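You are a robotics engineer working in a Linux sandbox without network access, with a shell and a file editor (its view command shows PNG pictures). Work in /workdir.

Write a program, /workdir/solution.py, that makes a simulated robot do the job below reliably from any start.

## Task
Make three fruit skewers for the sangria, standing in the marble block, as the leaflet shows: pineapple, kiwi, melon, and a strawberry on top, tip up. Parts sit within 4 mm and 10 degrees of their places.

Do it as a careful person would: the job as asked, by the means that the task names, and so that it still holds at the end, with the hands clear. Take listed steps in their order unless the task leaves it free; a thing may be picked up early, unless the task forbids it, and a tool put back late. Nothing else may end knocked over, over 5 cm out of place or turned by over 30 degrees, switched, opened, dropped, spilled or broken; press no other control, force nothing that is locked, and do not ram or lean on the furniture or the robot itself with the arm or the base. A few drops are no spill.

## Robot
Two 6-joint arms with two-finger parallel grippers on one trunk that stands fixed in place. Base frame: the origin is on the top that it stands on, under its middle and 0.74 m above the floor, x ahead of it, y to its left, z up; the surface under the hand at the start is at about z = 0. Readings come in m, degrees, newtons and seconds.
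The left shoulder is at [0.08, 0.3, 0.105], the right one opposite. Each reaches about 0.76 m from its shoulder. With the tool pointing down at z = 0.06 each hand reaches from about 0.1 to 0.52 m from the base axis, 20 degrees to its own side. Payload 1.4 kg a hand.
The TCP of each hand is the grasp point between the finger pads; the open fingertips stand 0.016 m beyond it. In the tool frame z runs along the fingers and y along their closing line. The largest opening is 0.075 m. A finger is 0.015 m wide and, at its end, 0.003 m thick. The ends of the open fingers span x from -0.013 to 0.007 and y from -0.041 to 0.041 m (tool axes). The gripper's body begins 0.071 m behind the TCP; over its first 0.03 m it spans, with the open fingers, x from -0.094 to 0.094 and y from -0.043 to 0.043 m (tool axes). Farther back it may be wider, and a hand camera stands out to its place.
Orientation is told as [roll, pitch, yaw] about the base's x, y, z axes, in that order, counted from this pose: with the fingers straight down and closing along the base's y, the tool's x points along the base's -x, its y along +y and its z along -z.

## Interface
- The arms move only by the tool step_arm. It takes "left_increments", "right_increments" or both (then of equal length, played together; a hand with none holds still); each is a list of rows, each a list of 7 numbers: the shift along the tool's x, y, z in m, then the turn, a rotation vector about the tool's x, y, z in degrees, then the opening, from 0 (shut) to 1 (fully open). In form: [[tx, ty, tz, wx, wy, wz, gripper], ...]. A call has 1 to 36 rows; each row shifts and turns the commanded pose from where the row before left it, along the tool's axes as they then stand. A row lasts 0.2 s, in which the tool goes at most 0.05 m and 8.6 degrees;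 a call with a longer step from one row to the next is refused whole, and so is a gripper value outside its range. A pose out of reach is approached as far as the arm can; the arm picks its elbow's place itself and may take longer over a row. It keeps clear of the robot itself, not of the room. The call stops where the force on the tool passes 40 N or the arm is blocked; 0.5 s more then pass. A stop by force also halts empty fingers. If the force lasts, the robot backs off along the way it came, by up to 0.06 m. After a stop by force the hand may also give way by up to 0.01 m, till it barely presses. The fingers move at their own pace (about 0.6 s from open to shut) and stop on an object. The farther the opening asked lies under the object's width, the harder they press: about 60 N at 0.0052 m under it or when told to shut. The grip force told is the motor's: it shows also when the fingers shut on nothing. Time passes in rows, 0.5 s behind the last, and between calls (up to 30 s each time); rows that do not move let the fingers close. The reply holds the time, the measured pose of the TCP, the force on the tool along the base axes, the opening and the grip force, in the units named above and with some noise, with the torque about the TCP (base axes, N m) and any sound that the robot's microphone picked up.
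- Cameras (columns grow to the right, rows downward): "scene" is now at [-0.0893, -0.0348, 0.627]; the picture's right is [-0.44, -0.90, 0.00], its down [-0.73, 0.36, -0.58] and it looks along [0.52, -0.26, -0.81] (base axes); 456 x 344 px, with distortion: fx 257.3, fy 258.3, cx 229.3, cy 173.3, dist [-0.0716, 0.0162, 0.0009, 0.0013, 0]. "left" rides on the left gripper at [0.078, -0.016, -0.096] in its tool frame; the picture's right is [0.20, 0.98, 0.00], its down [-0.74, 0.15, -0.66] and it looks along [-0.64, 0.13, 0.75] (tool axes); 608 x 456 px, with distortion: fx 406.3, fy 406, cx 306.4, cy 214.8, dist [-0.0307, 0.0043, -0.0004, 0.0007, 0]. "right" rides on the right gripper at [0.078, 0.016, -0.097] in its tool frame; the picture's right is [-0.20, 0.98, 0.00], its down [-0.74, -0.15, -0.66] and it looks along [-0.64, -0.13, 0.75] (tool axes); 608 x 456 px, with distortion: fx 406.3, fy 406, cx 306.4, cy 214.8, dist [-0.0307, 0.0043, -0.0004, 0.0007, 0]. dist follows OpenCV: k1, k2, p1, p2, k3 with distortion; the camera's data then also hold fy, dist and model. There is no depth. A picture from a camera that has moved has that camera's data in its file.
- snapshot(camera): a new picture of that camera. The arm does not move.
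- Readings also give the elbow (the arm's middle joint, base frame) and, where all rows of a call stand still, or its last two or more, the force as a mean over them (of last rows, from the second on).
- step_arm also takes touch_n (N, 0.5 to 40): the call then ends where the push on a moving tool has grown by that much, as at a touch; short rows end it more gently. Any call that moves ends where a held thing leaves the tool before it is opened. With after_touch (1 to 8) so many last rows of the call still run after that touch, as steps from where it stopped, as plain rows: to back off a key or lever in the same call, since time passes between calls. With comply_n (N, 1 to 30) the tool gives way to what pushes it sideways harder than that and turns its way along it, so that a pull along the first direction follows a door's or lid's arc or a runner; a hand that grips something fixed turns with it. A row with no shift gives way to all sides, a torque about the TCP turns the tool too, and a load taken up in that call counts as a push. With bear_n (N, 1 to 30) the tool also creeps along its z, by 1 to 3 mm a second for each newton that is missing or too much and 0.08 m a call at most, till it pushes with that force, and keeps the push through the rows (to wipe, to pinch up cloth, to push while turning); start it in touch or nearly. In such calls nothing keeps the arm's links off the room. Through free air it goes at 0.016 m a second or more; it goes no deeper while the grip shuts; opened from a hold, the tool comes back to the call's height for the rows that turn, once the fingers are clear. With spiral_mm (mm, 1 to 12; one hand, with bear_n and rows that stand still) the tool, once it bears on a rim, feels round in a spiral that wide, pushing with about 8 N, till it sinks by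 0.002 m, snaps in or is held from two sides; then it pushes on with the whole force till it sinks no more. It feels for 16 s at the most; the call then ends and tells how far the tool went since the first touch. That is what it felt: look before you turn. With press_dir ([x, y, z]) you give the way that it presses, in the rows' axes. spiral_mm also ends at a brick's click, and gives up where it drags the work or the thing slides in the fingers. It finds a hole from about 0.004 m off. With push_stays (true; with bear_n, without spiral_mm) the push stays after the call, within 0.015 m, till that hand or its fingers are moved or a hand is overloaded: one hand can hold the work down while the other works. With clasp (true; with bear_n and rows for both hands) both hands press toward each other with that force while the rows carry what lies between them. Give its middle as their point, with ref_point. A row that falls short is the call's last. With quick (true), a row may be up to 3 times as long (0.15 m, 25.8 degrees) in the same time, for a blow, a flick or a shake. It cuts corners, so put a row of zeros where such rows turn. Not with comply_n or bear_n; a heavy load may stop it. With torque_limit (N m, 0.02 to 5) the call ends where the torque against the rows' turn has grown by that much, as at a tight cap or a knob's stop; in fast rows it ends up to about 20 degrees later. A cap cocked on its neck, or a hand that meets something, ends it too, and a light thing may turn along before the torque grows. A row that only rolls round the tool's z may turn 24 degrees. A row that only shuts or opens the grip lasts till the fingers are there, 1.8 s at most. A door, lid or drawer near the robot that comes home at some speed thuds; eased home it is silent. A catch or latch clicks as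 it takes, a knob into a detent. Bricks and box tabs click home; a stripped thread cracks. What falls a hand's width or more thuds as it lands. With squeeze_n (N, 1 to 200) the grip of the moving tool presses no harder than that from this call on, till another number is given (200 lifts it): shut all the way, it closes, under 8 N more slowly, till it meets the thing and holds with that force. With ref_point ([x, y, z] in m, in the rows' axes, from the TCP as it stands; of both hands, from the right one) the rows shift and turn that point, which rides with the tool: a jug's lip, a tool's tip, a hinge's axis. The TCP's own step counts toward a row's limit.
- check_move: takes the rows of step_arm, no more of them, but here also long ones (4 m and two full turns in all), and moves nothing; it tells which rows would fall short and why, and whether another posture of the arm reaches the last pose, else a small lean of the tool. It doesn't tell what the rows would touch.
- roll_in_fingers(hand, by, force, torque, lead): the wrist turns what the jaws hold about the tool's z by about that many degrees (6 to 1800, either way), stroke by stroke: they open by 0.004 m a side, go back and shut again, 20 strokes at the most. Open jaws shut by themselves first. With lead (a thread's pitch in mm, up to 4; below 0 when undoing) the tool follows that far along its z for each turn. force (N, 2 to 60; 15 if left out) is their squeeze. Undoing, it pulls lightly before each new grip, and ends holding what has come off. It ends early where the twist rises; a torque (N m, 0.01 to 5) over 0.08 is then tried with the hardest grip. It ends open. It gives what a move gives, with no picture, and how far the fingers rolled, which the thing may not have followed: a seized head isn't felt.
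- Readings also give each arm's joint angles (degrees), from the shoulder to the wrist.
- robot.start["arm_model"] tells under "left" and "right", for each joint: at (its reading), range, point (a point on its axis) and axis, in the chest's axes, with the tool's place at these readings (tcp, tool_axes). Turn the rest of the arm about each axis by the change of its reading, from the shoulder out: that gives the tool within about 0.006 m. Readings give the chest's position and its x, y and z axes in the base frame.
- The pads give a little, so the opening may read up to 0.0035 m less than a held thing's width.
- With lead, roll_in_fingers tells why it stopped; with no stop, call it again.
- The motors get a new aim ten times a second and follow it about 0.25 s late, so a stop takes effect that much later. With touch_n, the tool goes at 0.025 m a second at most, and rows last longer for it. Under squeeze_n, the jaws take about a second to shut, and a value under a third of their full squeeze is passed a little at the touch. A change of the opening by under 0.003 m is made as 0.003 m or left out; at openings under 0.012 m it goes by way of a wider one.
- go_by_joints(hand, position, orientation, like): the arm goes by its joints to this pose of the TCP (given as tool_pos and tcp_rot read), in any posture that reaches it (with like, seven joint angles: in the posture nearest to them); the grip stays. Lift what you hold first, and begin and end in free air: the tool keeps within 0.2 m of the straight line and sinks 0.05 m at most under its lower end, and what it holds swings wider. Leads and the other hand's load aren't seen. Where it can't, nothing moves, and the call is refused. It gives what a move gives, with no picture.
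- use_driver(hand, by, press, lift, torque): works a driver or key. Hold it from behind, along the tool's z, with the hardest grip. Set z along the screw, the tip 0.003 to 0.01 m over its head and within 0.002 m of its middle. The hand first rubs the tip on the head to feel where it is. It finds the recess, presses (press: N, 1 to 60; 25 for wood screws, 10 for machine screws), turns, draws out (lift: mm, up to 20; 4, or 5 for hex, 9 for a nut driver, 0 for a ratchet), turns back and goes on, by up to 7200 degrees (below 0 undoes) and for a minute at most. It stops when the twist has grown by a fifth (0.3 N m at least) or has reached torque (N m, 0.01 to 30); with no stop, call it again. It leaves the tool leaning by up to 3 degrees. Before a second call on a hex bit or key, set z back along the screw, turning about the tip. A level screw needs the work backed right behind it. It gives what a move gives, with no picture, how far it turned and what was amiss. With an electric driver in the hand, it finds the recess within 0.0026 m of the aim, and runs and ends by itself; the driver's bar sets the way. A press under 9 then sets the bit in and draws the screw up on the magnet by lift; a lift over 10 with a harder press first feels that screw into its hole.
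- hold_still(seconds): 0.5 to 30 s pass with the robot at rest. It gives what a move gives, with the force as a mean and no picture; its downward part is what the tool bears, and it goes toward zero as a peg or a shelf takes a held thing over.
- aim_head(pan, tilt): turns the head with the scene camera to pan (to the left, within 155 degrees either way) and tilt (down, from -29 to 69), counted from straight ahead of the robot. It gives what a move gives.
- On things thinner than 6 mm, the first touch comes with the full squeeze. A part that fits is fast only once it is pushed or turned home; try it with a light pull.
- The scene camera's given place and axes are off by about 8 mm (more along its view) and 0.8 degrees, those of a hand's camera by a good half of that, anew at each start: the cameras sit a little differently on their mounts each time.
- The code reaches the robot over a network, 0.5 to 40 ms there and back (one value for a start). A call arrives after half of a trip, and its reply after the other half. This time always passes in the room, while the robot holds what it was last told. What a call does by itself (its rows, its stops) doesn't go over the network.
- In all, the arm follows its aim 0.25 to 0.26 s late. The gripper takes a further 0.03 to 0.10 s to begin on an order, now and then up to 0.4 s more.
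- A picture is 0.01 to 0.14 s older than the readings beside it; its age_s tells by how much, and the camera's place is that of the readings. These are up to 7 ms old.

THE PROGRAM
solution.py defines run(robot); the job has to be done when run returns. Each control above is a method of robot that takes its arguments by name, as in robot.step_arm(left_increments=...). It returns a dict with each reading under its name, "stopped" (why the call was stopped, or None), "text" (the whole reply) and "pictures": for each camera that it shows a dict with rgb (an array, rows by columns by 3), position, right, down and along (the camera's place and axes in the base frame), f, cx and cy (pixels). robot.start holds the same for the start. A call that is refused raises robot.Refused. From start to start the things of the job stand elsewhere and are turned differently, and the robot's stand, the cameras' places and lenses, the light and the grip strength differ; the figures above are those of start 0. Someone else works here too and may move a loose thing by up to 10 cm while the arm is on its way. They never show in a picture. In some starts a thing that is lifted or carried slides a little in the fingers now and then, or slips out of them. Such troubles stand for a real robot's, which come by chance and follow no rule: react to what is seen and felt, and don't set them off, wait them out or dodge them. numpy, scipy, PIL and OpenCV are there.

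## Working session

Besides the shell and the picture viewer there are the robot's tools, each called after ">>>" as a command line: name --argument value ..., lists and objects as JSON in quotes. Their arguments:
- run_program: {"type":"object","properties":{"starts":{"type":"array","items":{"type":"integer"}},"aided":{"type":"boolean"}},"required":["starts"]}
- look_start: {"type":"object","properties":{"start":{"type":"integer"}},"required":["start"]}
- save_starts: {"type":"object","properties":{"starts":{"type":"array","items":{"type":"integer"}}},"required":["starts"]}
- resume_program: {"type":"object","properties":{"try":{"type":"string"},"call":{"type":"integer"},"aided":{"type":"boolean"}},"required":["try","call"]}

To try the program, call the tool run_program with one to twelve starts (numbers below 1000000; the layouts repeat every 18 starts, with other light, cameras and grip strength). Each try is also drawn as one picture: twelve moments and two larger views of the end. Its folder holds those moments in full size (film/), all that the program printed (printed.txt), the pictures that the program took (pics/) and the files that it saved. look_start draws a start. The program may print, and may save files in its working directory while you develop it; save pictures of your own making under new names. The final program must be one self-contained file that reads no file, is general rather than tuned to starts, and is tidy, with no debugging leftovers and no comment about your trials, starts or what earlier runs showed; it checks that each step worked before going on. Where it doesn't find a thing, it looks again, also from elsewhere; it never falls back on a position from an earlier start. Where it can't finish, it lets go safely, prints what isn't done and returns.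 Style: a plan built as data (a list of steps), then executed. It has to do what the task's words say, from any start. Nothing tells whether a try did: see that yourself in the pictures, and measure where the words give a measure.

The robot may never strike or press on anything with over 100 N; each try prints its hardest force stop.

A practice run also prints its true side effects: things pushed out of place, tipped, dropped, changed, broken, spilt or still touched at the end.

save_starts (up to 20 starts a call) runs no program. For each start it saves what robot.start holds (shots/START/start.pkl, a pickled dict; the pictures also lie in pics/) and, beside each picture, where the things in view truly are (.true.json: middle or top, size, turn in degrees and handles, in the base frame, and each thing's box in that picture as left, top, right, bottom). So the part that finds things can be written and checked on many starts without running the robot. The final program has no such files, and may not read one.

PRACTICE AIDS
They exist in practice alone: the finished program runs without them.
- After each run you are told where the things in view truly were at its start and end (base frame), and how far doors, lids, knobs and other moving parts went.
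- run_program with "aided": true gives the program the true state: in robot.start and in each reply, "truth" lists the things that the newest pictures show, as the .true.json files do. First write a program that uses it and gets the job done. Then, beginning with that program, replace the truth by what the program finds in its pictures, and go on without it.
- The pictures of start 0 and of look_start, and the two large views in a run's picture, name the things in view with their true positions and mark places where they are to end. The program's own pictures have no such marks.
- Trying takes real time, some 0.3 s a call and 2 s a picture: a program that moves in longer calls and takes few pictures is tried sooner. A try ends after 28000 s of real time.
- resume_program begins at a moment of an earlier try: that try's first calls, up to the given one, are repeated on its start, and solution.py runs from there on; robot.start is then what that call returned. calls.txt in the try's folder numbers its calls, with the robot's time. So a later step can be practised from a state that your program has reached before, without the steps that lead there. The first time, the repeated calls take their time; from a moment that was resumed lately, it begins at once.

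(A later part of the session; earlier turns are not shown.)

```bash
cd /workdir && ls runs/027_start2004 && cat runs/027_start2004/printed.txt | tail -20 && wc -l runs/027_start2004/calls.txt && cut -c1-220 runs/027_start2004/calls.txt | sed -n 255,480p; cat dev/build.sh; cat dev/tail.py
```

```text
calls.txt
film
film.png
pics
printed.txt
solution.py
kiwi 3: the kiwi slipped out of the fingers
melon 3: the right arm cannot follow a straight line there
melon 3: the right arm cannot get there
melon 3: the right arm cannot get there
melon 3: the right arm cannot follow a straight line there
melon 3: the right arm cannot get there
melon 3: the right arm cannot get there
melon 3: the right arm cannot follow a straight line there
melon 3: the right arm cannot get there
melon 3: the right arm cannot get there
All three skewers are made.
581 runs/027_start2004/calls.txt
255 404.2 s step_arm
256 406.2 s step_arm
257 412.0 s step_arm
258 412.0 s snapshot
259 413.7 s step_arm
260 414.4 s step_arm
261 415.1 s step_arm
262 415.1 s snapshot
263 417.1 s step_arm
264 417.1 s snapshot
265 420.1 s step_arm
266 421.0 s step_arm
267 422.7 s step_arm
268 427.6 s step_arm
269 427.6 s snapshot
270 429.4 s step_arm
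271 436.5 s step_arm
272 436.5 s snapshot
273 438.9 s step_arm
274 438.9 s snapshot
275 440.2 s step_arm
276 441.1 s step_arm
277 442.0 s step_arm
278 442.9 s step_arm
279 443.6 s step_arm
280 444.4 s step_arm
281 445.1 s step_arm
282 447.2 s step_arm
283 448.1 s step_arm
284 450.0 s step_arm
285 455.7 s step_arm
286 456.6 s step_arm
287 458.6 s go_by_joints
288 463.4 s step_arm
289 463.4 s snapshot
290 471.9 s step_arm
291 471.9 s snapshot
292 474.8 s step_arm
293 480.3 s step_arm
294 480.3 s snapshot
295 482.6 s step_arm
296 482.6 s snapshot
297 483.7 s step_arm
298 484.6 s step_arm
299 485.5 s step_arm
300 486.4 s step_arm
301 487.4 s step_arm
302 489.5 s step_arm
303 490.4 s step_arm
304 492.3 s step_arm
305 496.3 s step_arm
306 496.4 s snapshot
307 497.9 s step_arm
308 498.6 s step_arm
309 499.3 s step_arm
310 499.3 s snapshot
311 501.2 s step_arm
312 501.2 s snapshot
313 504.1 s step_arm
314 505.0 s step_arm
315 506.8 s step_arm
316 513.7 s step_arm
317 513.7 s snapshot
318 516.5 s step_arm
319 522.4 s step_arm
320 522.4 s snapshot
321 524.7 s step_arm
322 524.7 s snapshot
323 526.0 s step_arm
324 526.9 s step_arm
325 527.8 s step_arm
326 528.7 s step_arm
327 529.6 s step_arm
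328 531.9 s step_arm
329 532.8 s step_arm
330 534.8 s step_arm
331 539.5 s step_arm
332 539.5 s snapshot
333 541.3 s step_arm
334 542.0 s step_arm
335 542.1 s snapshot
336 544.2 s step_arm
337 544.2 s snapshot
338 546.9 s step_arm
339 547.8 s step_arm
340 549.6 s step_arm
341 553.9 s step_arm
342 553.9 s snapshot
343 556.0 s step_arm
344 562.1 s step_arm
345 562.1 s snapshot
346 564.4 s step_arm
347 564.4 s snapshot
348 565.7 s step_arm
349 566.6 s step_arm
350 567.5 s step_arm
351 568.4 s step_arm
352 569.4 s step_arm
353 571.5 s step_arm
354 572.4 s step_arm
355 574.3 s step_arm
356 579.7 s step_arm
357 579.7 s snapshot
358 580.5 s snapshot
359 581.0 s snapshot
360 581.5 s snapshot
361 588.6 s step_arm
362 588.6 s snapshot
363 589.7 s step_arm
364 590.6 s step_arm
365 591.5 s step_arm
366 592.5 s step_arm
367 593.4 s step_arm
368 594.3 s step_arm
369 595.2 s step_arm
370 596.1 s step_arm
371 597.0 s step_arm
372 597.9 s step_arm
373 599.7 s step_arm
374 600.7 s step_arm
375 603.1 s step_arm
376 603.1 s snapshot
377 605.6 s step_arm
378 605.6 s snapshot
379 606.9 s step_arm
380 607.8 s step_arm
381 608.8 s step_arm
382 609.7 s step_arm
383 610.6 s step_arm
384 611.5 s step_arm
385 614.3 s step_arm
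386 615.2 s step_arm
387 617.1 s step_arm
388 622.0 s step_arm
389 622.0 s snapshot
390 623.6 s snapshot
391 625.5 s snapshot
392 626.1 s snapshot
393 634.9 s step_arm
394 634.9 s snapshot
395 637.3 s step_arm
396 638.2 s step_arm
397 639.2 s step_arm
398 640.1 s step_arm
399 641.0 s step_arm
400 641.9 s step_arm
401 642.8 s step_arm
402 643.7 s step_arm
403 644.6 s step_arm
404 645.5 s step_arm
405 647.3 s step_arm
406 649.8 s step_arm
407 657.8 s step_arm
408 657.8 s snapshot
409 659.7 s step_arm
410 659.8 s snapshot
411 660.9 s step_arm
412 661.8 s step_arm
413 662.7 s step_arm
414 663.6 s step_arm
415 664.5 s step_arm
416 665.5 s step_arm
417 666.4 s step_arm
418 667.1 s step_arm
419 669.4 s step_arm
420 670.3 s step_arm
421 672.2 s step_arm
422 676.5 s step_arm
423 676.5 s snapshot
424 678.8 s step_arm
425 679.5 s step_arm
426 680.2 s step_arm
427 680.2 s snapshot
428 682.5 s step_arm
429 682.5 s snapshot
430 685.2 s step_arm
431 686.1 s step_arm
432 687.9 s step_arm
433 692.7 s step_arm
434 692.7 s snapshot
435 695.0 s step_arm
436 702.1 s step_arm
437 702.1 s snapshot
438 704.1 s step_arm
439 704.1 s snapshot
440 705.3 s step_arm
441 706.2 s step_arm
442 707.1 s step_arm
443 708.0 s step_arm
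444 709.0 s step_arm
445 709.9 s step_arm
446 710.8 s step_arm
447 711.5 s step_arm
448 712.2 s step_arm
449 713.0 s step_arm
450 713.7 s step_arm
451 716.0 s step_arm
452 716.9 s step_arm
453 718.8 s step_arm
454 724.0 s step_arm
455 724.0 s snapshot
456 728.2 s step_arm
457 728.9 s step_arm
458 729.6 s step_arm
459 729.6 s snapshot
460 733.0 s step_arm
461 733.0 s snapshot
462 736.3 s step_arm
463 737.6 s step_arm
464 739.3 s step_arm
465 743.4 s step_arm
466 743.4 s snapshot
467 748.0 s step_arm
468 748.0 s snapshot
469 755.1 s step_arm
470 755.1 s snapshot
471 761.4 s step_arm
472 761.5 s snapshot
473 765.3 s step_arm
474 765.3 s snapshot
475 773.6 s step_arm
476 774.3 s step_arm
477 776.4 s step_arm
478 782.3 s step_arm
479 782.3 s snapshot
480 784.5 s step_arm
cd /workdir; cat dev/src/*.py | sed 's/^            enough = least or/            self.trace(thing, fit, surprise, doubt)\n&/' > /tmp/body.py; grep -q 'self.trace(' /tmp/body.py || echo NO TRACE; cat /tmp/body.py dev/tail.py "$@" > solution.py; python3 -m py_compile solution.py


import pickle,time,traceback,builtins
LOG=[]; OUT=open('log.txt','w'); np.set_printoptions(linewidth=200,suppress=True,precision=1)
def say(*a): builtins.print('%d'%(len(LOG)-1),*a,file=OUT,flush=True)
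def print(*a): say('PRINT',*a); builtins.print('[%d]'%(len(LOG)-1),*a)
class Rec:
    def __init__(self, robot):
        self.r = robot; self.start = robot.start; self.Refused = robot.Refused
        LOG.append(('start', {}, robot.start))
    def __getattr__(self, n):
        f = getattr(self.r, n)
        def g(**k):
            o = f(**k); s=dict(o); s['pictures']={c:{a:b for a,b in d.items() if a!='rgb'} for c,d in o['pictures'].items()}; LOG.append((n, k, s))
            if o['stopped']: say('STOPPED',o['stopped'])
            return o
        return g
LINE=[]; STATES={}; JOB=[]
def _trace(self,thing,fit,surprise,doubt): LINE.append('%s%s %.2f/%d%s c%d'%(thing.shape.name[:2],'' if not doubt.any() else '?',fit.share,fit.edges,'' if thing.shape.name not in PAINTS else ' p%.1f'%fit.paint,surprise))
Scene.trace=_trace
_measure=Scene.measure
def measure(self,picture,thing,*a,**k):
    r=_measure(self,picture,thing,*a,**k); LINE.append({True:'|',False:'X|',None:thing.shape.name[:2]+' hid|'}[r]); return r
Scene.measure=measure
def state(self,eye):
    return dict(eye=eye.pose,things=[(t.shape.name,t.pose,t.shape.solids[0].points[0,0] if 0 else 0) for t in self.besides(None) if t.shape.name!='arm'],openings=[a.opening for a in self.arms])
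_look=Scene.look
def look(self,arm,*w):
    LINE.clear(); r=_look(self,arm,*w); say('  look',arm.side[0],' '.join(LINE),'' if not arm.load else 'H%s %.0f'%((carry(arm.load.value,grasp_of(arm.load.shape).height*UP)-grasp_of(arm.load.shape).pad)/MM,np.degrees(np.arctan2(arm.load.value[0,2],-arm.load.value[2,2])))); LINE.clear(); STATES[len(LOG)-1]=state(self,arm.eye); return r
Scene.look=look
_disc=Scene.discover
def discover(self,p):
    n=len(self.loose); _disc(self,p); say('  discover',' '.join(LINE),[(t.shape.name[:2],(t.pose[:2,3]/MM).round().tolist()) for t in self.loose[n:]]); LINE.clear(); STATES[len(LOG)-1]=state(self,p.eye)
Scene.discover=discover
def logged(cls,name,after):
    f=getattr(cls,name)
    def g(self,*a,**k):
        n=len(LOG); r=f(self,*a,**k); s=after(self,len(LOG)-n,r,*a)
        if s: say(name,s)
        return r
    setattr(cls,name,g)
logged(Job,'choose',lambda s,n,r,sh,h:'NONE' if not r else '%s hole %d %s at %s tilt %.0f t=%ds'%(sh.name,h,r[0].side,(r[1].pose[:3,3]/MM).round(),r[2]/DEG,time.time()-T0))
logged(Job,'astray',lambda s,n,r,h:'%d %s'%(h,r/MM))
logged(Job,'straighten',lambda s,n,r,*a:print('(straightened)'))
logged(Job,'set_down',lambda s,n,r,*a:'done')
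logged(Arm,'settle',lambda s,n,r,g,p,*a:'%d calls, left %s'%(n,(carry(g,p)-carry(s.pose,p))/MM))
logged(Arm,'shut',lambda s,n,r,*a:'%s'%[(round(o[s.side+'_opening']/MM,1),o[s.side+'_grasp_force']) for c,k,o in LOG[-n:]])
logged(Scene,'survey',lambda s,n,r:'%s %s'%(s.block.pose[:2,3]/MM,s.holder.pose[:2,3]/MM))
_follow=Arm.follow
def follow(self,legs,*a):
    _follow(self,legs,*a); goal=legs[-1][-1]; say('  move %s %d legs to'%(self.side[0],len(legs)),np.degrees(goal).round(),(self.pose[:3,3]/MM).round(),'off',gap(self.pose,self.tool(goal))[:3]/MM,'F',LOG[-1][2][self.side+'_ft_force'])
Arm.follow=follow
_init=Scene.__init__
def init(self,robot): _init(self,robot); JOB.append(self)
Scene.__init__=init
_run=run; T0=time.time()
def run(robot):
    try: _run(Rec(robot))
    except Exception: s=traceback.format_exc(); say(s); builtins.print(s[-500:])
    finally:
        say('cpu',time.process_time(),'real',time.time()-T0); pickle.dump(LOG,open('log.pkl','wb')); pickle.dump(STATES,open('states.pkl','wb'))
```

View /workdir/runs/027_start2004/film.png

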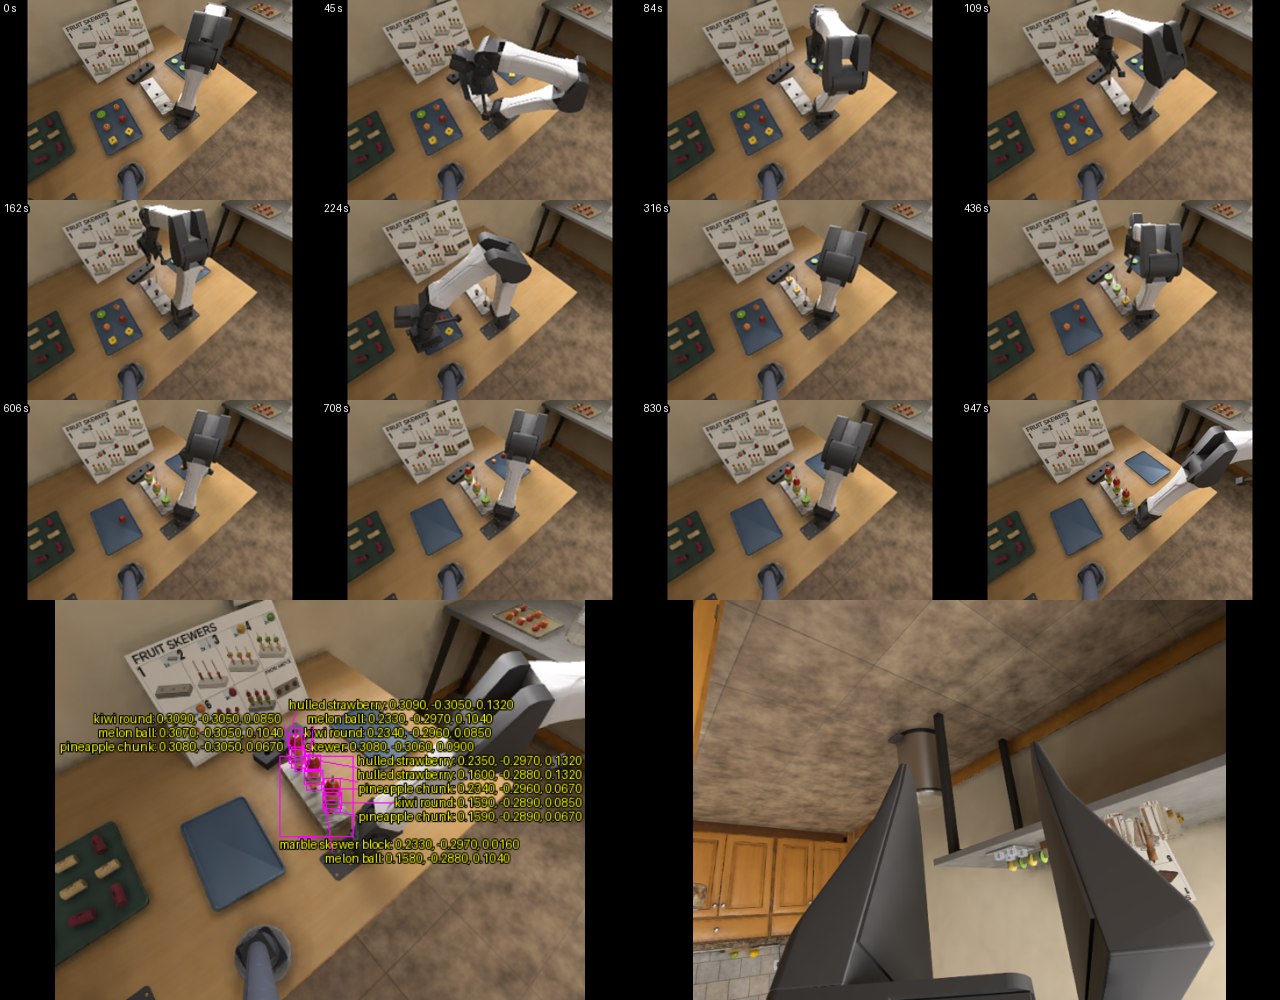

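```bash
cd /workdir && cp solution.py dev/final_v5.py && bash dev/build.sh && cat dev/mall.sh && ls dev
```

```text
(timeout 550 python3 dev/mock.py 0 1 2 3 4 5 6 7 8 > /tmp/m0.txt 2>&1 &  timeout 550 python3 dev/mock.py 9 10 11 12 13 14 15 16 17 > /tmp/m1.txt 2>&1; wait); cat /tmp/m0.txt /tmp/m1.txt | grep -v 'All three' | uniq | cut -c1-250
bands.py
base.py
blockfits.pkl
build.sh
cam.py
col.py
col2.py
disc.py
e1.py
e2.py
e3.py
e4.py
e5.py
e6.py
ed.py
final_v5.py
fingers.pkl
held.py
held2.py
held3.py
held4.py
hint.py
inject.py
inject2.py
kin.py
lag.py
leans.py
lib.py
m1.py
m2.py
m3.py
m6.py
m9.py
m9b.py
m9c.py
mall.sh
mock.py
mrand.py
mrand.sh
pics.py
q1.py
q2.py
q3.py
resp.pkl
s1.py
s2.py
s3.py
s4.py
s5.py
shapefit.py
sheet.py
src
src_v1
src_v2
src_v3
src_v4
src_v5
stat.py
t1.py
t10.py
t11.py
t12.py
t2.py
t3.py
t4.py
t5.py
t6.py
t7.py
t8.py
t9.py
tail.py
tail0.py
u1.py
u2.py
u3.py
u4.py
u5.py
u6.py
u7.py
w1.py
w2.py
w3.py
w4.py
w5.py
w6.py
w7.py
w8.py
w9.py
x_base.py
x_grip.py
x_self.py
```

>>> run_program --starts '[2004,2022,2040,2010]'

```text
start 2004: the program ran to its end; ended at 951 s after 585 calls; force stops 0; side effects: none; picture: runs/028_start2004/film.png
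truly, at the start (base frame, m): marble skewer block middle [0.233, -0.297, 0.016], turned 173.0 degrees; skewer middle [0.41, -0.273, 0.086], turned -79.0 degrees; pineapple chunk middle [0.169, -0.013, 0.015], turned 90.0 degrees; kiwi round middle [0.297, -0.536, 0.013], turned 81.0 degrees; melon ball middle [0.304, -0.105, 0.017], turned 56.0 degrees; hulled strawberry middle [0.298, -0.612, 0.021], turned 47.0 degrees; skewer middle [0.42, -0.327, 0.086], turned -79.0 degrees; pineapple chunk middle [0.161, -0.088, 0.015], turned 22.0 degrees; kiwi round middle [0.369, -0.535, 0.013], turned 13.0 degrees; melon ball middle [0.241, -0.021, 0.017], turned -12.0 degrees; hulled strawberry middle [0.37, -0.611, 0.021], turned -21.0 degrees; skewer middle [0.431, -0.381, 0.086], turned -79.0 degrees; pineapple chunk middle [0.225, -0.538, 0.015], turned -38.0 degrees; kiwi round middle [0.312, -0.029, 0.013], turned -63.0 degrees; melon ball middle [0.226, -0.613, 0.017], turned -72.0 degrees; hulled strawberry middle [0.232, -0.096, 0.021], turned -97.0 degrees
truly, at the end (base frame, m): marble skewer block middle [0.233, -0.297, 0.016], turned 173.0 degrees; skewer middle [0.308, -0.306, 0.09], turned -86.0 degrees; pineapple chunk middle [0.308, -0.306, 0.067], turned -5.0 degrees; kiwi round middle [0.234, -0.297, 0.085], turned 126.0 degrees; melon ball middle [0.307, -0.306, 0.104], turned 27.0 degrees; hulled strawberry middle [0.234, -0.297, 0.132], turned 80.0 degrees; skewer middle [0.159, -0.289, 0.09], turned -139.0 degrees; pineapple chunk middle [0.234, -0.298, 0.067], turned -6.0 degrees; kiwi round middle [0.16, -0.289, 0.085], turned 58.0 degrees; melon ball middle [0.234, -0.297, 0.104], turned -52.0 degrees; hulled strawberry middle [0.308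, -0.306, 0.132], turned 14.0 degrees; skewer middle [0.234, -0.297, 0.09], turned -121.0 degrees; pineapple chunk middle [0.159, -0.29, 0.067], turned -6.0 degrees; kiwi round middle [0.308, -0.306, 0.085], turned -103.0 degrees; melon ball middle [0.159, -0.289, 0.104], turned 56.0 degrees; hulled strawberry middle [0.159, -0.289, 0.132], turned -114.0 degrees
[335] melon 3: the right arm cannot follow a straight line there
[336] melon 3: the right arm cannot get there
[337] melon 3: the right arm cannot get there
[367] melon 3: the right arm cannot follow a straight line there
[370] melon 3: the right arm cannot follow a straight line there
[371] melon 3: the right arm cannot get there
[467] melon 3: the right arm cannot follow a straight line there
[468] melon 3: the right arm cannot get there
[469] melon 3: the right arm cannot get there
[527] strawberry 3: the right arm cannot follow a straight line there
[528] strawberry 3: the right arm cannot get there
[529] strawberry 3: the right arm cannot get there
[564] strawberry 3: the right arm cannot follow a straight line there
[565] strawberry 3: the right arm cannot get there
[585] All three skewers are made.

start 2022: the program ran to its end; ended at 759 s after 448 calls; force stops 0; side effects: none; picture: runs/028_start2022/film.png
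truly, at the start (base frame, m): marble skewer block middle [0.233, -0.297, 0.016], turned 173.0 degrees; skewer middle [0.41, -0.273, 0.086], turned -79.0 degrees; pineapple chunk middle [0.169, -0.013, 0.015], turned 90.0 degrees; kiwi round middle [0.297, -0.536, 0.013], turned 81.0 degrees; melon ball middle [0.304, -0.105, 0.017], turned 56.0 degrees; hulled strawberry middle [0.298, -0.612, 0.021], turned 47.0 degrees; skewer middle [0.42, -0.327, 0.086], turned -79.0 degrees; pineapple chunk middle [0.161, -0.088, 0.015], turned 22.0 degrees; kiwi round middle [0.369, -0.535, 0.013], turned 13.0 degrees; melon ball middle [0.241, -0.021, 0.017], turned -12.0 degrees; hulled strawberry middle [0.37, -0.611, 0.021], turned -21.0 degrees; skewer middle [0.431, -0.381, 0.086], turned -79.0 degrees; pineapple chunk middle [0.225, -0.538, 0.015], turned -38.0 degrees; kiwi round middle [0.312, -0.029, 0.013], turned -63.0 degrees; melon ball middle [0.226, -0.613, 0.017], turned -72.0 degrees; hulled strawberry middle [0.232, -0.096, 0.021], turned -97.0 degrees
truly, at the end (base frame, m): marble skewer block middle [0.233, -0.297, 0.016], turned 173.0 degrees; kiwi round middle [0.234, -0.298, 0.085], turned 126.0 degrees; melon ball middle [0.158, -0.289, 0.104], turned 24.0 degrees; hulled strawberry middle [0.16, -0.289, 0.132], turned 96.0 degrees; kiwi round middle [0.159, -0.289, 0.085], turned 58.0 degrees; melon ball middle [0.235, -0.297, 0.104], turned -66.0 degrees; hulled strawberry middle [0.309, -0.306, 0.132], turned 12.0 degrees; pineapple chunk middle [0.307, -0.305, 0.067], turned -6.0 degrees; kiwi round middle [0.308, -0.305, 0.085], turned -102.0 degrees; melon ball middle [0.308, -0.305, 0.104], turned -41.0 degrees; hulled strawberry middle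 [0.234, -0.298, 0.132], turned -137.0 degrees
[448] All three skewers are made.

start 2040: the program ran to its end; ended at 776 s after 464 calls; force stops 0; side effects: none; picture: runs/028_start2040/film.png
truly, at the start (base frame, m): marble skewer block middle [0.233, -0.297, 0.016], turned 173.0 degrees; skewer middle [0.41, -0.273, 0.086], turned -79.0 degrees; pineapple chunk middle [0.169, -0.013, 0.015], turned 90.0 degrees; kiwi round middle [0.297, -0.536, 0.013], turned 81.0 degrees; melon ball middle [0.304, -0.105, 0.017], turned 56.0 degrees; hulled strawberry middle [0.298, -0.612, 0.021], turned 47.0 degrees; skewer middle [0.42, -0.327, 0.086], turned -79.0 degrees; pineapple chunk middle [0.161, -0.088, 0.015], turned 22.0 degrees; kiwi round middle [0.369, -0.535, 0.013], turned 13.0 degrees; melon ball middle [0.241, -0.021, 0.017], turned -12.0 degrees; hulled strawberry middle [0.37, -0.611, 0.021], turned -21.0 degrees; skewer middle [0.431, -0.381, 0.086], turned -79.0 degrees; pineapple chunk middle [0.225, -0.538, 0.015], turned -38.0 degrees; kiwi round middle [0.312, -0.029, 0.013], turned -63.0 degrees; melon ball middle [0.226, -0.613, 0.017], turned -72.0 degrees; hulled strawberry middle [0.232, -0.096, 0.021], turned -97.0 degrees
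truly, at the end (base frame, m): marble skewer block middle [0.233, -0.297, 0.016], turned 173.0 degrees; kiwi round middle [0.159, -0.288, 0.085], turned 135.0 degrees; melon ball middle [0.309, -0.306, 0.104], turned 27.0 degrees; hulled strawberry middle [0.16, -0.288, 0.132], turned 98.0 degrees; kiwi round middle [0.309, -0.306, 0.085], turned 19.0 degrees; melon ball middle [0.234, -0.297, 0.104], turned -68.0 degrees; hulled strawberry middle [0.309, -0.307, 0.132], turned 12.0 degrees; kiwi round middle [0.234, -0.297, 0.085], turned -98.0 degrees; melon ball middle [0.159, -0.287, 0.104], turned -46.0 degrees; hulled strawberry middle [0.235, -0.297, 0.132], turned -136.0 degrees
[464] All three skewers are made.

start 2010: the program ran to its end; ended at 802 s after 492 calls; force stops 0; side effects: none; picture: runs/028_start2010/film.png
truly, at the start (base frame, m): marble skewer block middle [0.204, -0.046, 0.016], turned -33.0 degrees; skewer middle [0.367, -0.057, 0.086], turned -83.0 degrees; pineapple chunk middle [0.202, 0.202, 0.015], turned 125.0 degrees; kiwi round middle [0.337, -0.27, 0.013], turned 80.0 degrees; melon ball middle [0.365, 0.203, 0.017], turned 91.0 degrees; hulled strawberry middle [0.338, -0.346, 0.021], turned 46.0 degrees; skewer middle [0.374, -0.112, 0.086], turned -83.0 degrees; pineapple chunk middle [0.238, 0.135, 0.015], turned 57.0 degrees; kiwi round middle [0.409, -0.269, 0.013], turned 12.0 degrees; melon ball middle [0.266, 0.236, 0.017], turned 23.0 degrees; hulled strawberry middle [0.41, -0.345, 0.021], turned -22.0 degrees; skewer middle [0.38, -0.167, 0.086], turned -83.0 degrees; pineapple chunk middle [0.265, -0.27, 0.015], turned -39.0 degrees; kiwi round middle [0.329, 0.27, 0.013], turned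 -28.0 degrees; melon ball middle [0.266, -0.346, 0.017], turned -73.0 degrees; hulled strawberry middle [0.302, 0.169, 0.021], turned -62.0 degrees
truly, at the end (base frame, m): marble skewer block middle [0.204, -0.046, 0.016], turned -33.0 degrees; skewer middle [0.204, -0.045, 0.09], turned -75.0 degrees; kiwi round middle [0.142, -0.005, 0.085], turned 156.0 degrees; melon ball middle [0.141, -0.005, 0.104], turned 21.0 degrees; hulled strawberry middle [0.141, -0.004, 0.132], turned 129.0 degrees; skewer middle [0.267, -0.087, 0.09], turned -134.0 degrees; pineapple chunk middle [0.204, -0.046, 0.067], turned 55.0 degrees; kiwi round middle [0.267, -0.087, 0.085], turned 59.0 degrees; melon ball middle [0.266, -0.087, 0.104], turned -45.0 degrees; hulled strawberry middle [0.205, -0.045, 0.132], turned 36.0 degrees; skewer middle [0.141, -0.005, 0.09], turned -22.0 degrees; pineapple chunk middle [0.267, -0.087, 0.067], turned 59.0 degrees; kiwi round middle [0.204, -0.046, 0.085], turned -74.0 degrees; melon ball middle [0.204, -0.045, 0.104], turned -47.0 degrees; hulled strawberry middle [0.266, -0.087, 0.132], turned -79.0 degrees
[492] All three skewers are made.
```

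```bash
cd /workdir && awk '$1>=300 && $1<=420' runs/028_start2004/log.txt | cut -c1-230
```

```text
300   move r 1 legs to [ 58.  -1. 130.  20.  91.   1.] [233. -26.  30.] off [-0.4  1.4  0.2] F [-0.6, -0.3, 1.6]
301   move r 1 legs to [ 58.   0. 130.  19.  91.   1.] [235. -21.  25.] off [-0.5 -0.4 -0.3] F [1.0, 0.3, 2.7]
301 settle 0 calls, left [-0.1 -0.5 -0.2]
303 shut [(27.9, 7.3), (27.9, 6.7)]
304   move r 1 legs to [ 58.  -4. 123.  29.  91.   1.] [236. -20.  68.] off [-1.9 -0.3  0.3] F [-1.0, 0.7, -3.2]
305   move r 2 legs to [  2. -37. 114.  73.  91.   1.] [ 228. -295.  199.] off [ 0.7  1.1 -0.5] F [1.2, -3.5, 2.8]
306   look r me 0.95/89 p0.6 c0 | bl 0.96/27 c0 | sk 0.81/78 c0 | me 0.98/40 p0.7 c0 | sk 0.94/16 c0 | ki 0.98/50 p0.9 c5 | pi 0.89/25 p0.7 c3 | H[-0.3 -0.1 -1.8] -30
307   move r 1 legs to [  2. -38. 116.  71.  92.   1.] [ 229. -294.  191.] off [0.2 0.4 0.9] F [0.5, -2.5, 2.9]
311 settle 4 calls, left [ 0.4  0.2 -0.1]
312   look r me 0.94/89 p0.5 c0 | bl 0.97/28 c2 | sk 0.83/86 c1 | me 0.98/41 p0.6 c1 | sk hid| ki 0.96/48 p0.9 c3 | pi 0.86/25 p0.7 c3 | H[-0.3 -0.1 -1.9] -30
313   move r 1 legs to [  2. -39. 119.  69.  92.   1.] [ 229. -294.  183.] off [-0.3  0.5 -1.3] F [0.9, -0.6, 2.1]
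314   look r me 0.93/88 p0.6 c0 | bl 1.00/31 c2 | sk 0.83/85 c0 | me 1.00/41 p0.7 c0 | sk hid| ki 0.90/46 p0.9 c2 | pi 0.90/26 p0.8 c2 | H[-0.3 -0.1 -1.9] -30
315   move r 1 legs to [  2. -41. 129.  63.  92.   1.] [ 229. -293.  147.] off [-0.3 -1.2 -1.6] F [0.8, -0.7, 3.6]
317   move r 1 legs to [  2. -36. 116.  69.  91.   1.] [ 240. -291.  190.] off [-0.9 -0.5 -0.6] F [-1.0, -0.6, -2.9]
318   move r 2 legs to [  8. -40. 117.  85.  97.  18.] [ 168. -287.  179.] off [ 0.1  0.  -0. ] F [1.5, -0.9, 3.6]
319   look r bl 1.00/108 c5 | sk 0.79/57 c0 | me 0.98/40 p0.6 c1 | sk 0.89/98 c2 | ki 0.97/64 p0.6 c2 | ki 1.00/35 p1.0 c0 | pi 0.95/19 p0.9 c2 | 
319 choose melon hole 0 right at [ 230. -611.    5.] tilt 36 t=609s
321   move r 3 legs to [-70. -12. 129.  30.  76. -24.] [ 194. -576.   86.] off [-0.5 -0.3 -1.2] F [1.6, 1.4, 0.6]
322   look r bl hid| me 0.97/77 p0.4 c0 | st 0.88/66 p0.6 c1 | st 0.74/50 p0.6 c0 | 
323   move r 1 legs to [-68.  -4. 131.  19.  77. -21.] [ 210. -595.   48.] off [ 1.4 -0.7 -0.2] F [-0.7, 0.1, 2.1]
324   look r bl hid| me 0.90/85 p0.2 c0 | st 0.81/43 p0.6 c0 | st 0.72/55 p0.6 c3 | 
325   move r 1 legs to [-68.  -3. 131.  18.  77. -21.] [ 212. -597.   44.] off [ 0.3  0.3 -0.1] F [-0.9, 0.1, 2.2]
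326   move r 1 legs to [-67.  -2. 131.  17.  77. -21.] [ 216. -598.   40.] off [-0.4 -0.5 -0.2] F [-1.4, -1.0, 2.1]
327   move r 1 legs to [-67.  -1. 131.  16.  77. -21.] [ 217. -600.   36.] off [ 0.4 -0.5  0.2] F [-2.3, 1.1, 1.6]
328   move r 1 legs to [-67.  -0. 131.  15.  77. -21.] [ 221. -602.   31.] off [-0.2 -0.7  1.1] F [-1.9, 0.1, 1.9]
329   move r 1 legs to [-66.   1. 131.  14.  78. -20.] [ 224. -605.   28.] off [-1.2  0.7  0.4] F [-0.8, -0.8, 1.7]
330   move r 1 legs to [-66.   2. 131.  13.  78. -20.] [ 226. -606.   24.] off [-0.5  0.   0.2] F [-0.6, 2.4, 0.2]
330 settle 0 calls, left [-0.6 -0.1  0.3]
332 shut [(27.9, 5.4), (27.9, 5.8)]
333   move r 1 legs to [-66.  -2. 124.  24.  78. -20.] [ 227. -607.   68.] off [-0.6  0.9 -0. ] F [-0.1, -0.4, -3.1]
334   move r 2 legs to [ 25. -54. 118.  84. 107.  24.] [ 153. -286.  197.] off [-0.   0.4  1.3] F [1.4, -1.9, 3.3]
335   look r me 0.68/57 p0.8 c17 me? 0.68/57 p0.8 c7 me? 0.67/57 p0.8 c2 X| me 0.65/55 p0.8 c2 | bl 1.00/53 c0 | sk 0.86/83 c0 | me 0.95/40 p0.7 c0 | sk 0.85/17 c0 | ki 0.92/49 p0.8 c0 | pi 0.94/17 p0.6 c7 | H[-0.7 -0.2  1.1] -45
335 PRINT melon 3: the right arm cannot follow a straight line there
336   look r me 0.68/57 p0.8 c0 me? 0.62/53 p0.8 c0 me? 0.55/46 p0.7 c0 X| me 0.64/54 p0.8 c0 | bl 1.00/55 c0 | me 0.95/40 p0.7 c0 | sk 0.80/16 c0 | ki 0.89/47 p0.8 c0 | pi 0.94/17 p0.6 c6 | H[-0.9 -0.3  1.4] -45
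336 PRINT melon 3: the right arm cannot get there
337   look r me 0.68/57 p0.8 c0 me? 0.67/56 p0.8 c0 me? 0.60/52 p0.6 c0 X| me 0.69/58 p0.8 c0 | bl 1.00/55 c0 | me 0.95/40 p0.7 c0 | sk 0.80/16 c0 | ki 0.89/47 p0.8 c0 | pi 0.94/17 p0.5 c7 | H[-1.  -0.3  1.6] -45
337 PRINT melon 3: the right arm cannot get there
338   look r me 0.64/54 p0.8 c0 me? 0.61/52 p0.8 c0 me? 0.54/47 p0.6 c0 X| me 0.64/54 p0.8 c0 | bl 1.00/55 c0 | me 0.95/41 p0.7 c0 | sk 0.85/17 c0 | ki 0.89/47 p0.8 c0 | pi 1.00/18 p0.6 c8 | H[-1.2 -0.3  1.8] -45
339   move r 2 legs to [-57.  -5. 129.  27.  57. -47.] [ 292. -530.   70.] off [-0.8 -0.7 -0.2] F [0.7, 1.3, 1.9]
340   look r me 0.68/57 p0.8 c1 me? 0.93/86 p0.5 c11 | bl hid| st 0.86/105 p0.5 c2 | st 0.77/62 p0.6 c0 | H[-1.7 -0.3  0.5] -36
341 settle 1 calls, left [ 0.6 -0.3  1.8]
342   move r 1 legs to [-57.  -4. 129.  26.  59. -45.] [ 288. -531.   61.] off [-0.1 -0.7  0.1] F [-1.3, -0.7, 1.7]
343   move r 1 legs to [-56.  -3. 129.  26.  60. -45.] [ 288. -531.   56.] off [ 0.4 -0.8  0.4] F [-1.6, -0.1, 2.3]
344   move r 1 legs to [-56.  -2. 129.  26.  61. -46.] [ 288. -533.   52.] off [ 0.9  0.8 -1.2] F [-2.5, 2.5, -0.2]
345   move r 1 legs to [-55.  -1. 129.  26.  61. -46.] [ 289. -533.   45.] off [0.8 0.4 0.5] F [-2.3, 0.3, -1.1]
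346   move r 1 legs to [-55.  -0. 129.  25.  62. -46.] [ 289. -533.   40.] off [ 0.9  0.5 -0.1] F [-3.1, 2.0, 0.0]
347   move r 1 legs to [-55.   1. 129.  25.  63. -46.] [ 290. -533.   36.] off [ 0.6  0.8 -0.5] F [-2.6, 3.0, -0.1]
348   move r 1 legs to [-54.   2. 129.  25.  64. -46.] [ 290. -532.   29.] off [ 0.7 -0.2  0.5] F [-2.2, 2.1, 0.6]
349   move r 1 legs to [-54.   3. 128.  25.  64. -46.] [ 291. -533.   24.] off [0.5 0.2 0.4] F [-3.2, 2.1, -0.4]
351   move r 1 legs to [-58.  -3. 125.  36.  63. -51.] [ 265. -531.   59.] off [0.4 0.1 1.4] F [2.2, 0.3, -2.7]
351 set_down done
351 choose melon hole 0 right at [ 298. -533.    5.] tilt 36 t=695s
353   move r 2 legs to [-25.   6. 109.  60. 128.  82.] [ 315. -485.   85.] off [-0.9 -0.7  0.2] F [2.0, -0.6, 0.5]
354   look r bl hid| me 0.97/76 p0.4 c1 | st 0.86/71 p0.6 c1 | st 0.85/56 p0.6 c0 | 
355   move r 1 legs to [-30.   8. 116.  48. 127.  76.] [ 301. -512.   48.] off [1.4 0.4 0. ] F [1.2, 1.5, 2.1]
356   look r bl hid| me 0.99/94 p0.3 c1 | st 0.84/84 p0.5 c3 | st 0.92/49 p0.7 c0 | 
357   move r 1 legs to [-31.   8. 117.  46. 127.  75.] [ 300. -515.   43.] off [ 0.4 -0.  -0.5] F [0.7, 0.4, 2.2]
358   move r 1 legs to [-32.   9. 117.  44. 127.  74.] [ 299. -518.   39.] off [ 0.4 -0.3 -0.4] F [0.5, 0.3, 1.4]
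359   move r 1 legs to [-32.   9. 118.  43. 127.  74.] [ 299. -522.   34.] off [ 0.1 -0.2 -0.2] F [1.2, 0.3, 1.4]
360   move r 1 legs to [-33.  10. 119.  41. 127.  73.] [ 298. -525.   30.] off [ 0.1  0.3 -0.8] F [1.2, -0.2, 3.1]
361   move r 1 legs to [-34.  10. 119.  40. 127.  72.] [ 298. -528.   25.] off [-0.9 -0.5 -0.6] F [1.1, 0.9, 1.5]
361 settle 0 calls, left [-0.8 -0.3 -0.8]
363 shut [(27.9, 7.0), (27.9, 5.7)]
364   move r 1 legs to [-33.   7. 112.  50. 127.  72.] [ 298. -528.   67.] off [-0.   0.2  0.4] F [-0.3, -0.6, -2.4]
366   move r 2 legs to [ 26. -54. 118.  84. 107.  24.] [ 153. -285.  197.] off [-0.9 -1.3  0.6] F [1.7, -2.3, 2.9]
367   look r me 0.72/61 p0.8 c14 | bl 1.00/51 c1 | sk 0.85/82 c0 | me 0.93/40 p0.7 c0 | sk 0.87/20 c0 | ki 0.91/48 p0.8 c0 | pi 1.00/16 p0.6 c7 | H[-0.4  0.  -0.2] -43
367 PRINT melon 3: the right arm cannot follow a straight line there
368   look r me 0.67/57 p0.7 c3 me? 0.71/65 p0.6 c3 | bl 1.00/51 c0 | me 0.93/40 p0.7 c0 | sk 0.88/21 c0 | ki 0.87/46 p0.8 c0 | pi 1.00/16 p0.6 c6 | H[-1.  -0.1 -1.1] -39
369   move r 1 legs to [ 36. -56. 119.  85. 115.  32.] [ 153. -285.  198.] off [-0.8 -0.2 -0.2] F [1.5, -1.1, 2.0]
370   look r me 0.60/51 p0.7 c25 me? 0.67/57 p0.7 c5 me? 0.65/55 p0.7 c1 X| me 0.68/57 p0.7 c2 | bl 1.00/37 c1 | sk 0.86/81 c1 | me 0.96/43 p0.6 c0 | sk 0.73/19 c0 | ki 0.91/49 p0.8 c0 | pi hid| H[-1.2 -0.1  1. ] -44
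370 PRINT melon 3: the right arm cannot follow a straight line there
371   look r me 0.65/55 p0.7 c0 me? 0.69/58 p0.7 c0 | bl 1.00/38 c1 | me 0.96/43 p0.6 c0 | sk 0.77/20 c0 | ki 0.91/49 p0.8 c0 | pi hid| H[-1.7 -0.2  1.6] -44
371 PRINT melon 3: the right arm cannot get there
372   look r me 0.71/60 p0.7 c0 | bl 1.00/38 c0 | me 0.96/43 p0.6 c0 | sk 0.77/20 c0 | ki 0.91/49 p0.8 c0 | pi hid| H[-2.1 -0.3  2.1] -44
373   move r 2 legs to [-69.  -7. 132.  16.  72. -24.] [ 225. -602.   69.] off [-0.6 -1.1  0.2] F [0.3, -0.1, 4.3]
374   look r me 0.64/54 p0.6 c0 me? 0.61/54 p0.4 c11 me? 0.63/55 p0.4 c1 X| me 0.64/54 p0.5 c1 | bl hid| st 0.80/74 p0.6 c0 | st 0.75/58 p0.6 c2 | H[-2.9 -0.4  3.1] -44
375 settle 1 calls, left [ 0.1 -0.   0.8]
376   move r 1 legs to [-69.  -6. 132.  14.  72. -22.] [ 221. -603.   63.] off [ 0.5 -0.3 -0.2] F [0.7, 0.7, 1.8]
377   move r 1 legs to [-69.  -6. 133.  13.  71. -22.] [ 221. -604.   58.] off [-0.2 -0.1 -0.4] F [0.1, 0.5, 2.4]
378   move r 1 legs to [-69.  -5. 134.  11.  71. -23.] [ 221. -604.   53.] off [ 0.2  0.4 -0.9] F [0.1, 0.3, 2.6]
379   move r 1 legs to [-69.  -5. 135.  10.  71. -23.] [ 221. -604.   47.] off [ 0.1  0.8 -0.9] F [1.0, -0.3, 2.7]
380   move r 1 legs to [-69.  -4. 136.   8.  71. -23.] [ 222. -605.   42.] off [-0.7  1.6 -1.1] F [0.2, -0.2, 2.3]
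381   move r 1 legs to [-70.  -3. 137.   7.  71. -23.] [ 221. -602.   33.] off [ 0.5 -1.   2.5] F [2.4, -2.7, 1.3]
382   move r 1 legs to [-70.  -3. 138.   5.  71. -23.] [ 222. -604.   30.] off [-0.4  0.4 -0.2] F [0.9, 1.3, 2.1]
383   move r 1 legs to [-70.  -2. 138.   4.  71. -24.] [ 221. -605.   25.] off [-0.   1.6 -0.8] F [-0.1, 0.5, 2.2]
385   move r 1 legs to [-74. -12. 138.  15.  68. -27.] [ 196. -588.   57.] off [-0.3  1.8 -0.4] F [1.0, -0.3, -2.9]
385 set_down done
385 choose strawberry hole 2 right at [ 374. -607.    5.] tilt 24 t=789s
387   move r 2 legs to [-46.  17.  93.  46.  87. -10.] [ 344. -589.   95.] off [ 0.2  0.9 -1.2] F [-1.0, -2.1, 2.4]
388   look r bl hid| st 0.97/91 p0.6 c4 | st 0.97/74 p0.8 c1 | 
389   move r 1 legs to [-45.  22.  94.  40.  87. -10.] [ 357. -595.   59.] off [0.3 0.1 0.1] F [-1.0, 0.0, 2.2]
390   look r bl hid| st 0.96/104 p0.6 c1 | st 0.90/117 p0.6 c5 | 
391   move r 1 legs to [-45.  22.  94.  40.  87. -10.] [ 359. -596.   54.] off [ 0.8 -0.6  0.3] F [-0.1, 0.5, 1.7]
392   move r 1 legs to [-45.  23.  95.  39.  87. -10.] [ 361. -597.   48.] off [ 0.2 -0.9  0.9] F [-1.8, -0.2, 1.2]
393   move r 1 legs to [-45.  24.  95.  38.  87. -10.] [ 363. -599.   43.] off [ 0.2 -0.1  1.6] F [-0.3, 0.5, 1.7]
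394   move r 1 legs to [-45.  25.  95.  37.  87. -10.] [ 365. -601.   39.] off [ 0.2  1.  -0.1] F [-0.3, -1.5, 3.0]
395   move r 1 legs to [-45.  25.  95.  36.  87. -10.] [ 367. -602.   32.] off [-0.2  0.1  2.1] F [-4.1, 4.1, -0.9]
396   move r 1 legs to [-45.  26.  95.  35.  87. -10.] [ 370. -604.   30.] off [-0.8  0.8 -0.4] F [-0.3, -0.4, 2.3]
397   move r 1 legs to [-45.  27.  95.  35.  87. -10.] [ 370. -603.   23.] off [ 0.8 -0.6  1.4] F [-1.1, 0.7, 1.1]
401 settle 4 calls, left [-0.3 -0.2  0.4]
403 shut [(31.3, 2.2), (31.3, 1.8)]
404   move r 1 legs to [-45.  24.  88.  43.  88. -10.] [ 372. -605.   69.] off [-0.7  0.5  0.2] F [-1.0, 0.3, -3.2]
405   move r 2 legs to [ -0. -17. 102.  70.  92.  -1.] [ 303. -301.  200.] off [0.7 0.4 0.1] F [3.2, 1.6, 3.2]
406   look r st 0.80/90 p0.7 c2 | bl hid| sk 0.90/69 c0 | me 0.96/51 p0.7 c0 | ho 0.99/212 c1 | H[ 0.2 -0.  -0.2] -27
407   move r 1 legs to [ -0. -20. 106.  66.  92.  -1.] [ 303. -302.  193.] off [ 0.  -0.   0.6] F [2.3, -1.0, 2.9]
408 settle 1 calls, left [0.4 0.2 0.8]
409   look r st 0.82/93 p0.7 c0 | bl hid| sk 0.89/67 c0 | me 0.96/55 p0.7 c1 | ho 0.99/199 c0 | H[ 0.2 -0.  -0.2] -27
410   move r 1 legs to [  0. -20. 110.  63.  93.  -1.] [ 302. -301.  183.] off [ 0.8 -1.1 -0.5] F [1.5, 0.8, 3.2]
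411   look r st 0.85/98 p0.7 c0 | bl hid| sk 0.85/53 c0 | me 0.99/70 p0.7 c1 | ho 0.99/208 c0 | H[ 0.2 -0.  -0.2] -27
412   move r 1 legs to [  0. -22. 120.  55.  93.  -1.] [ 303. -301.  143.] off [0.2 0.7 0. ] F [3.9, 0.9, 2.2]
414   move r 1 legs to [  0. -20. 108.  64.  93.  -1.] [ 307. -301.  188.] off [-1.2 -0.2  0.2] F [-1.9, -1.9, -3.4]
415   move r 2 legs to [  2. -34. 109.  82.  94.   6.] [ 204. -296.  206.] off [ 1.1  0.4 -0.6] F [0.3, -1.5, 3.0]
416   look r bl 0.98/52 c1 | sk 0.78/18 c0 | st 0.95/57 p0.7 c0 | me 0.99/68 p0.7 c0 | sk 0.87/58 c0 | ki 0.97/34 p0.7 c0 | me 0.96/22 p0.9 c2 | 
416 choose strawberry hole 1 right at [ 302. -608.    5.] tilt 30 t=861s
418   move r 2 legs to [-57.   2. 112.  38.  80. -22.] [ 269. -583.   89.] off [-1.6 -1.3  0.7] F [-0.3, 1.1, 1.0]
419   look r bl hid| st 0.97/91 p0.6 c1 | 
420   move r 1 legs to [-56.   7. 114.  30.  80. -21.] [ 280. -596.   56.] off [ 0.1 -0.2  1.2] F [-0.6, -0.2, 1.7]
```

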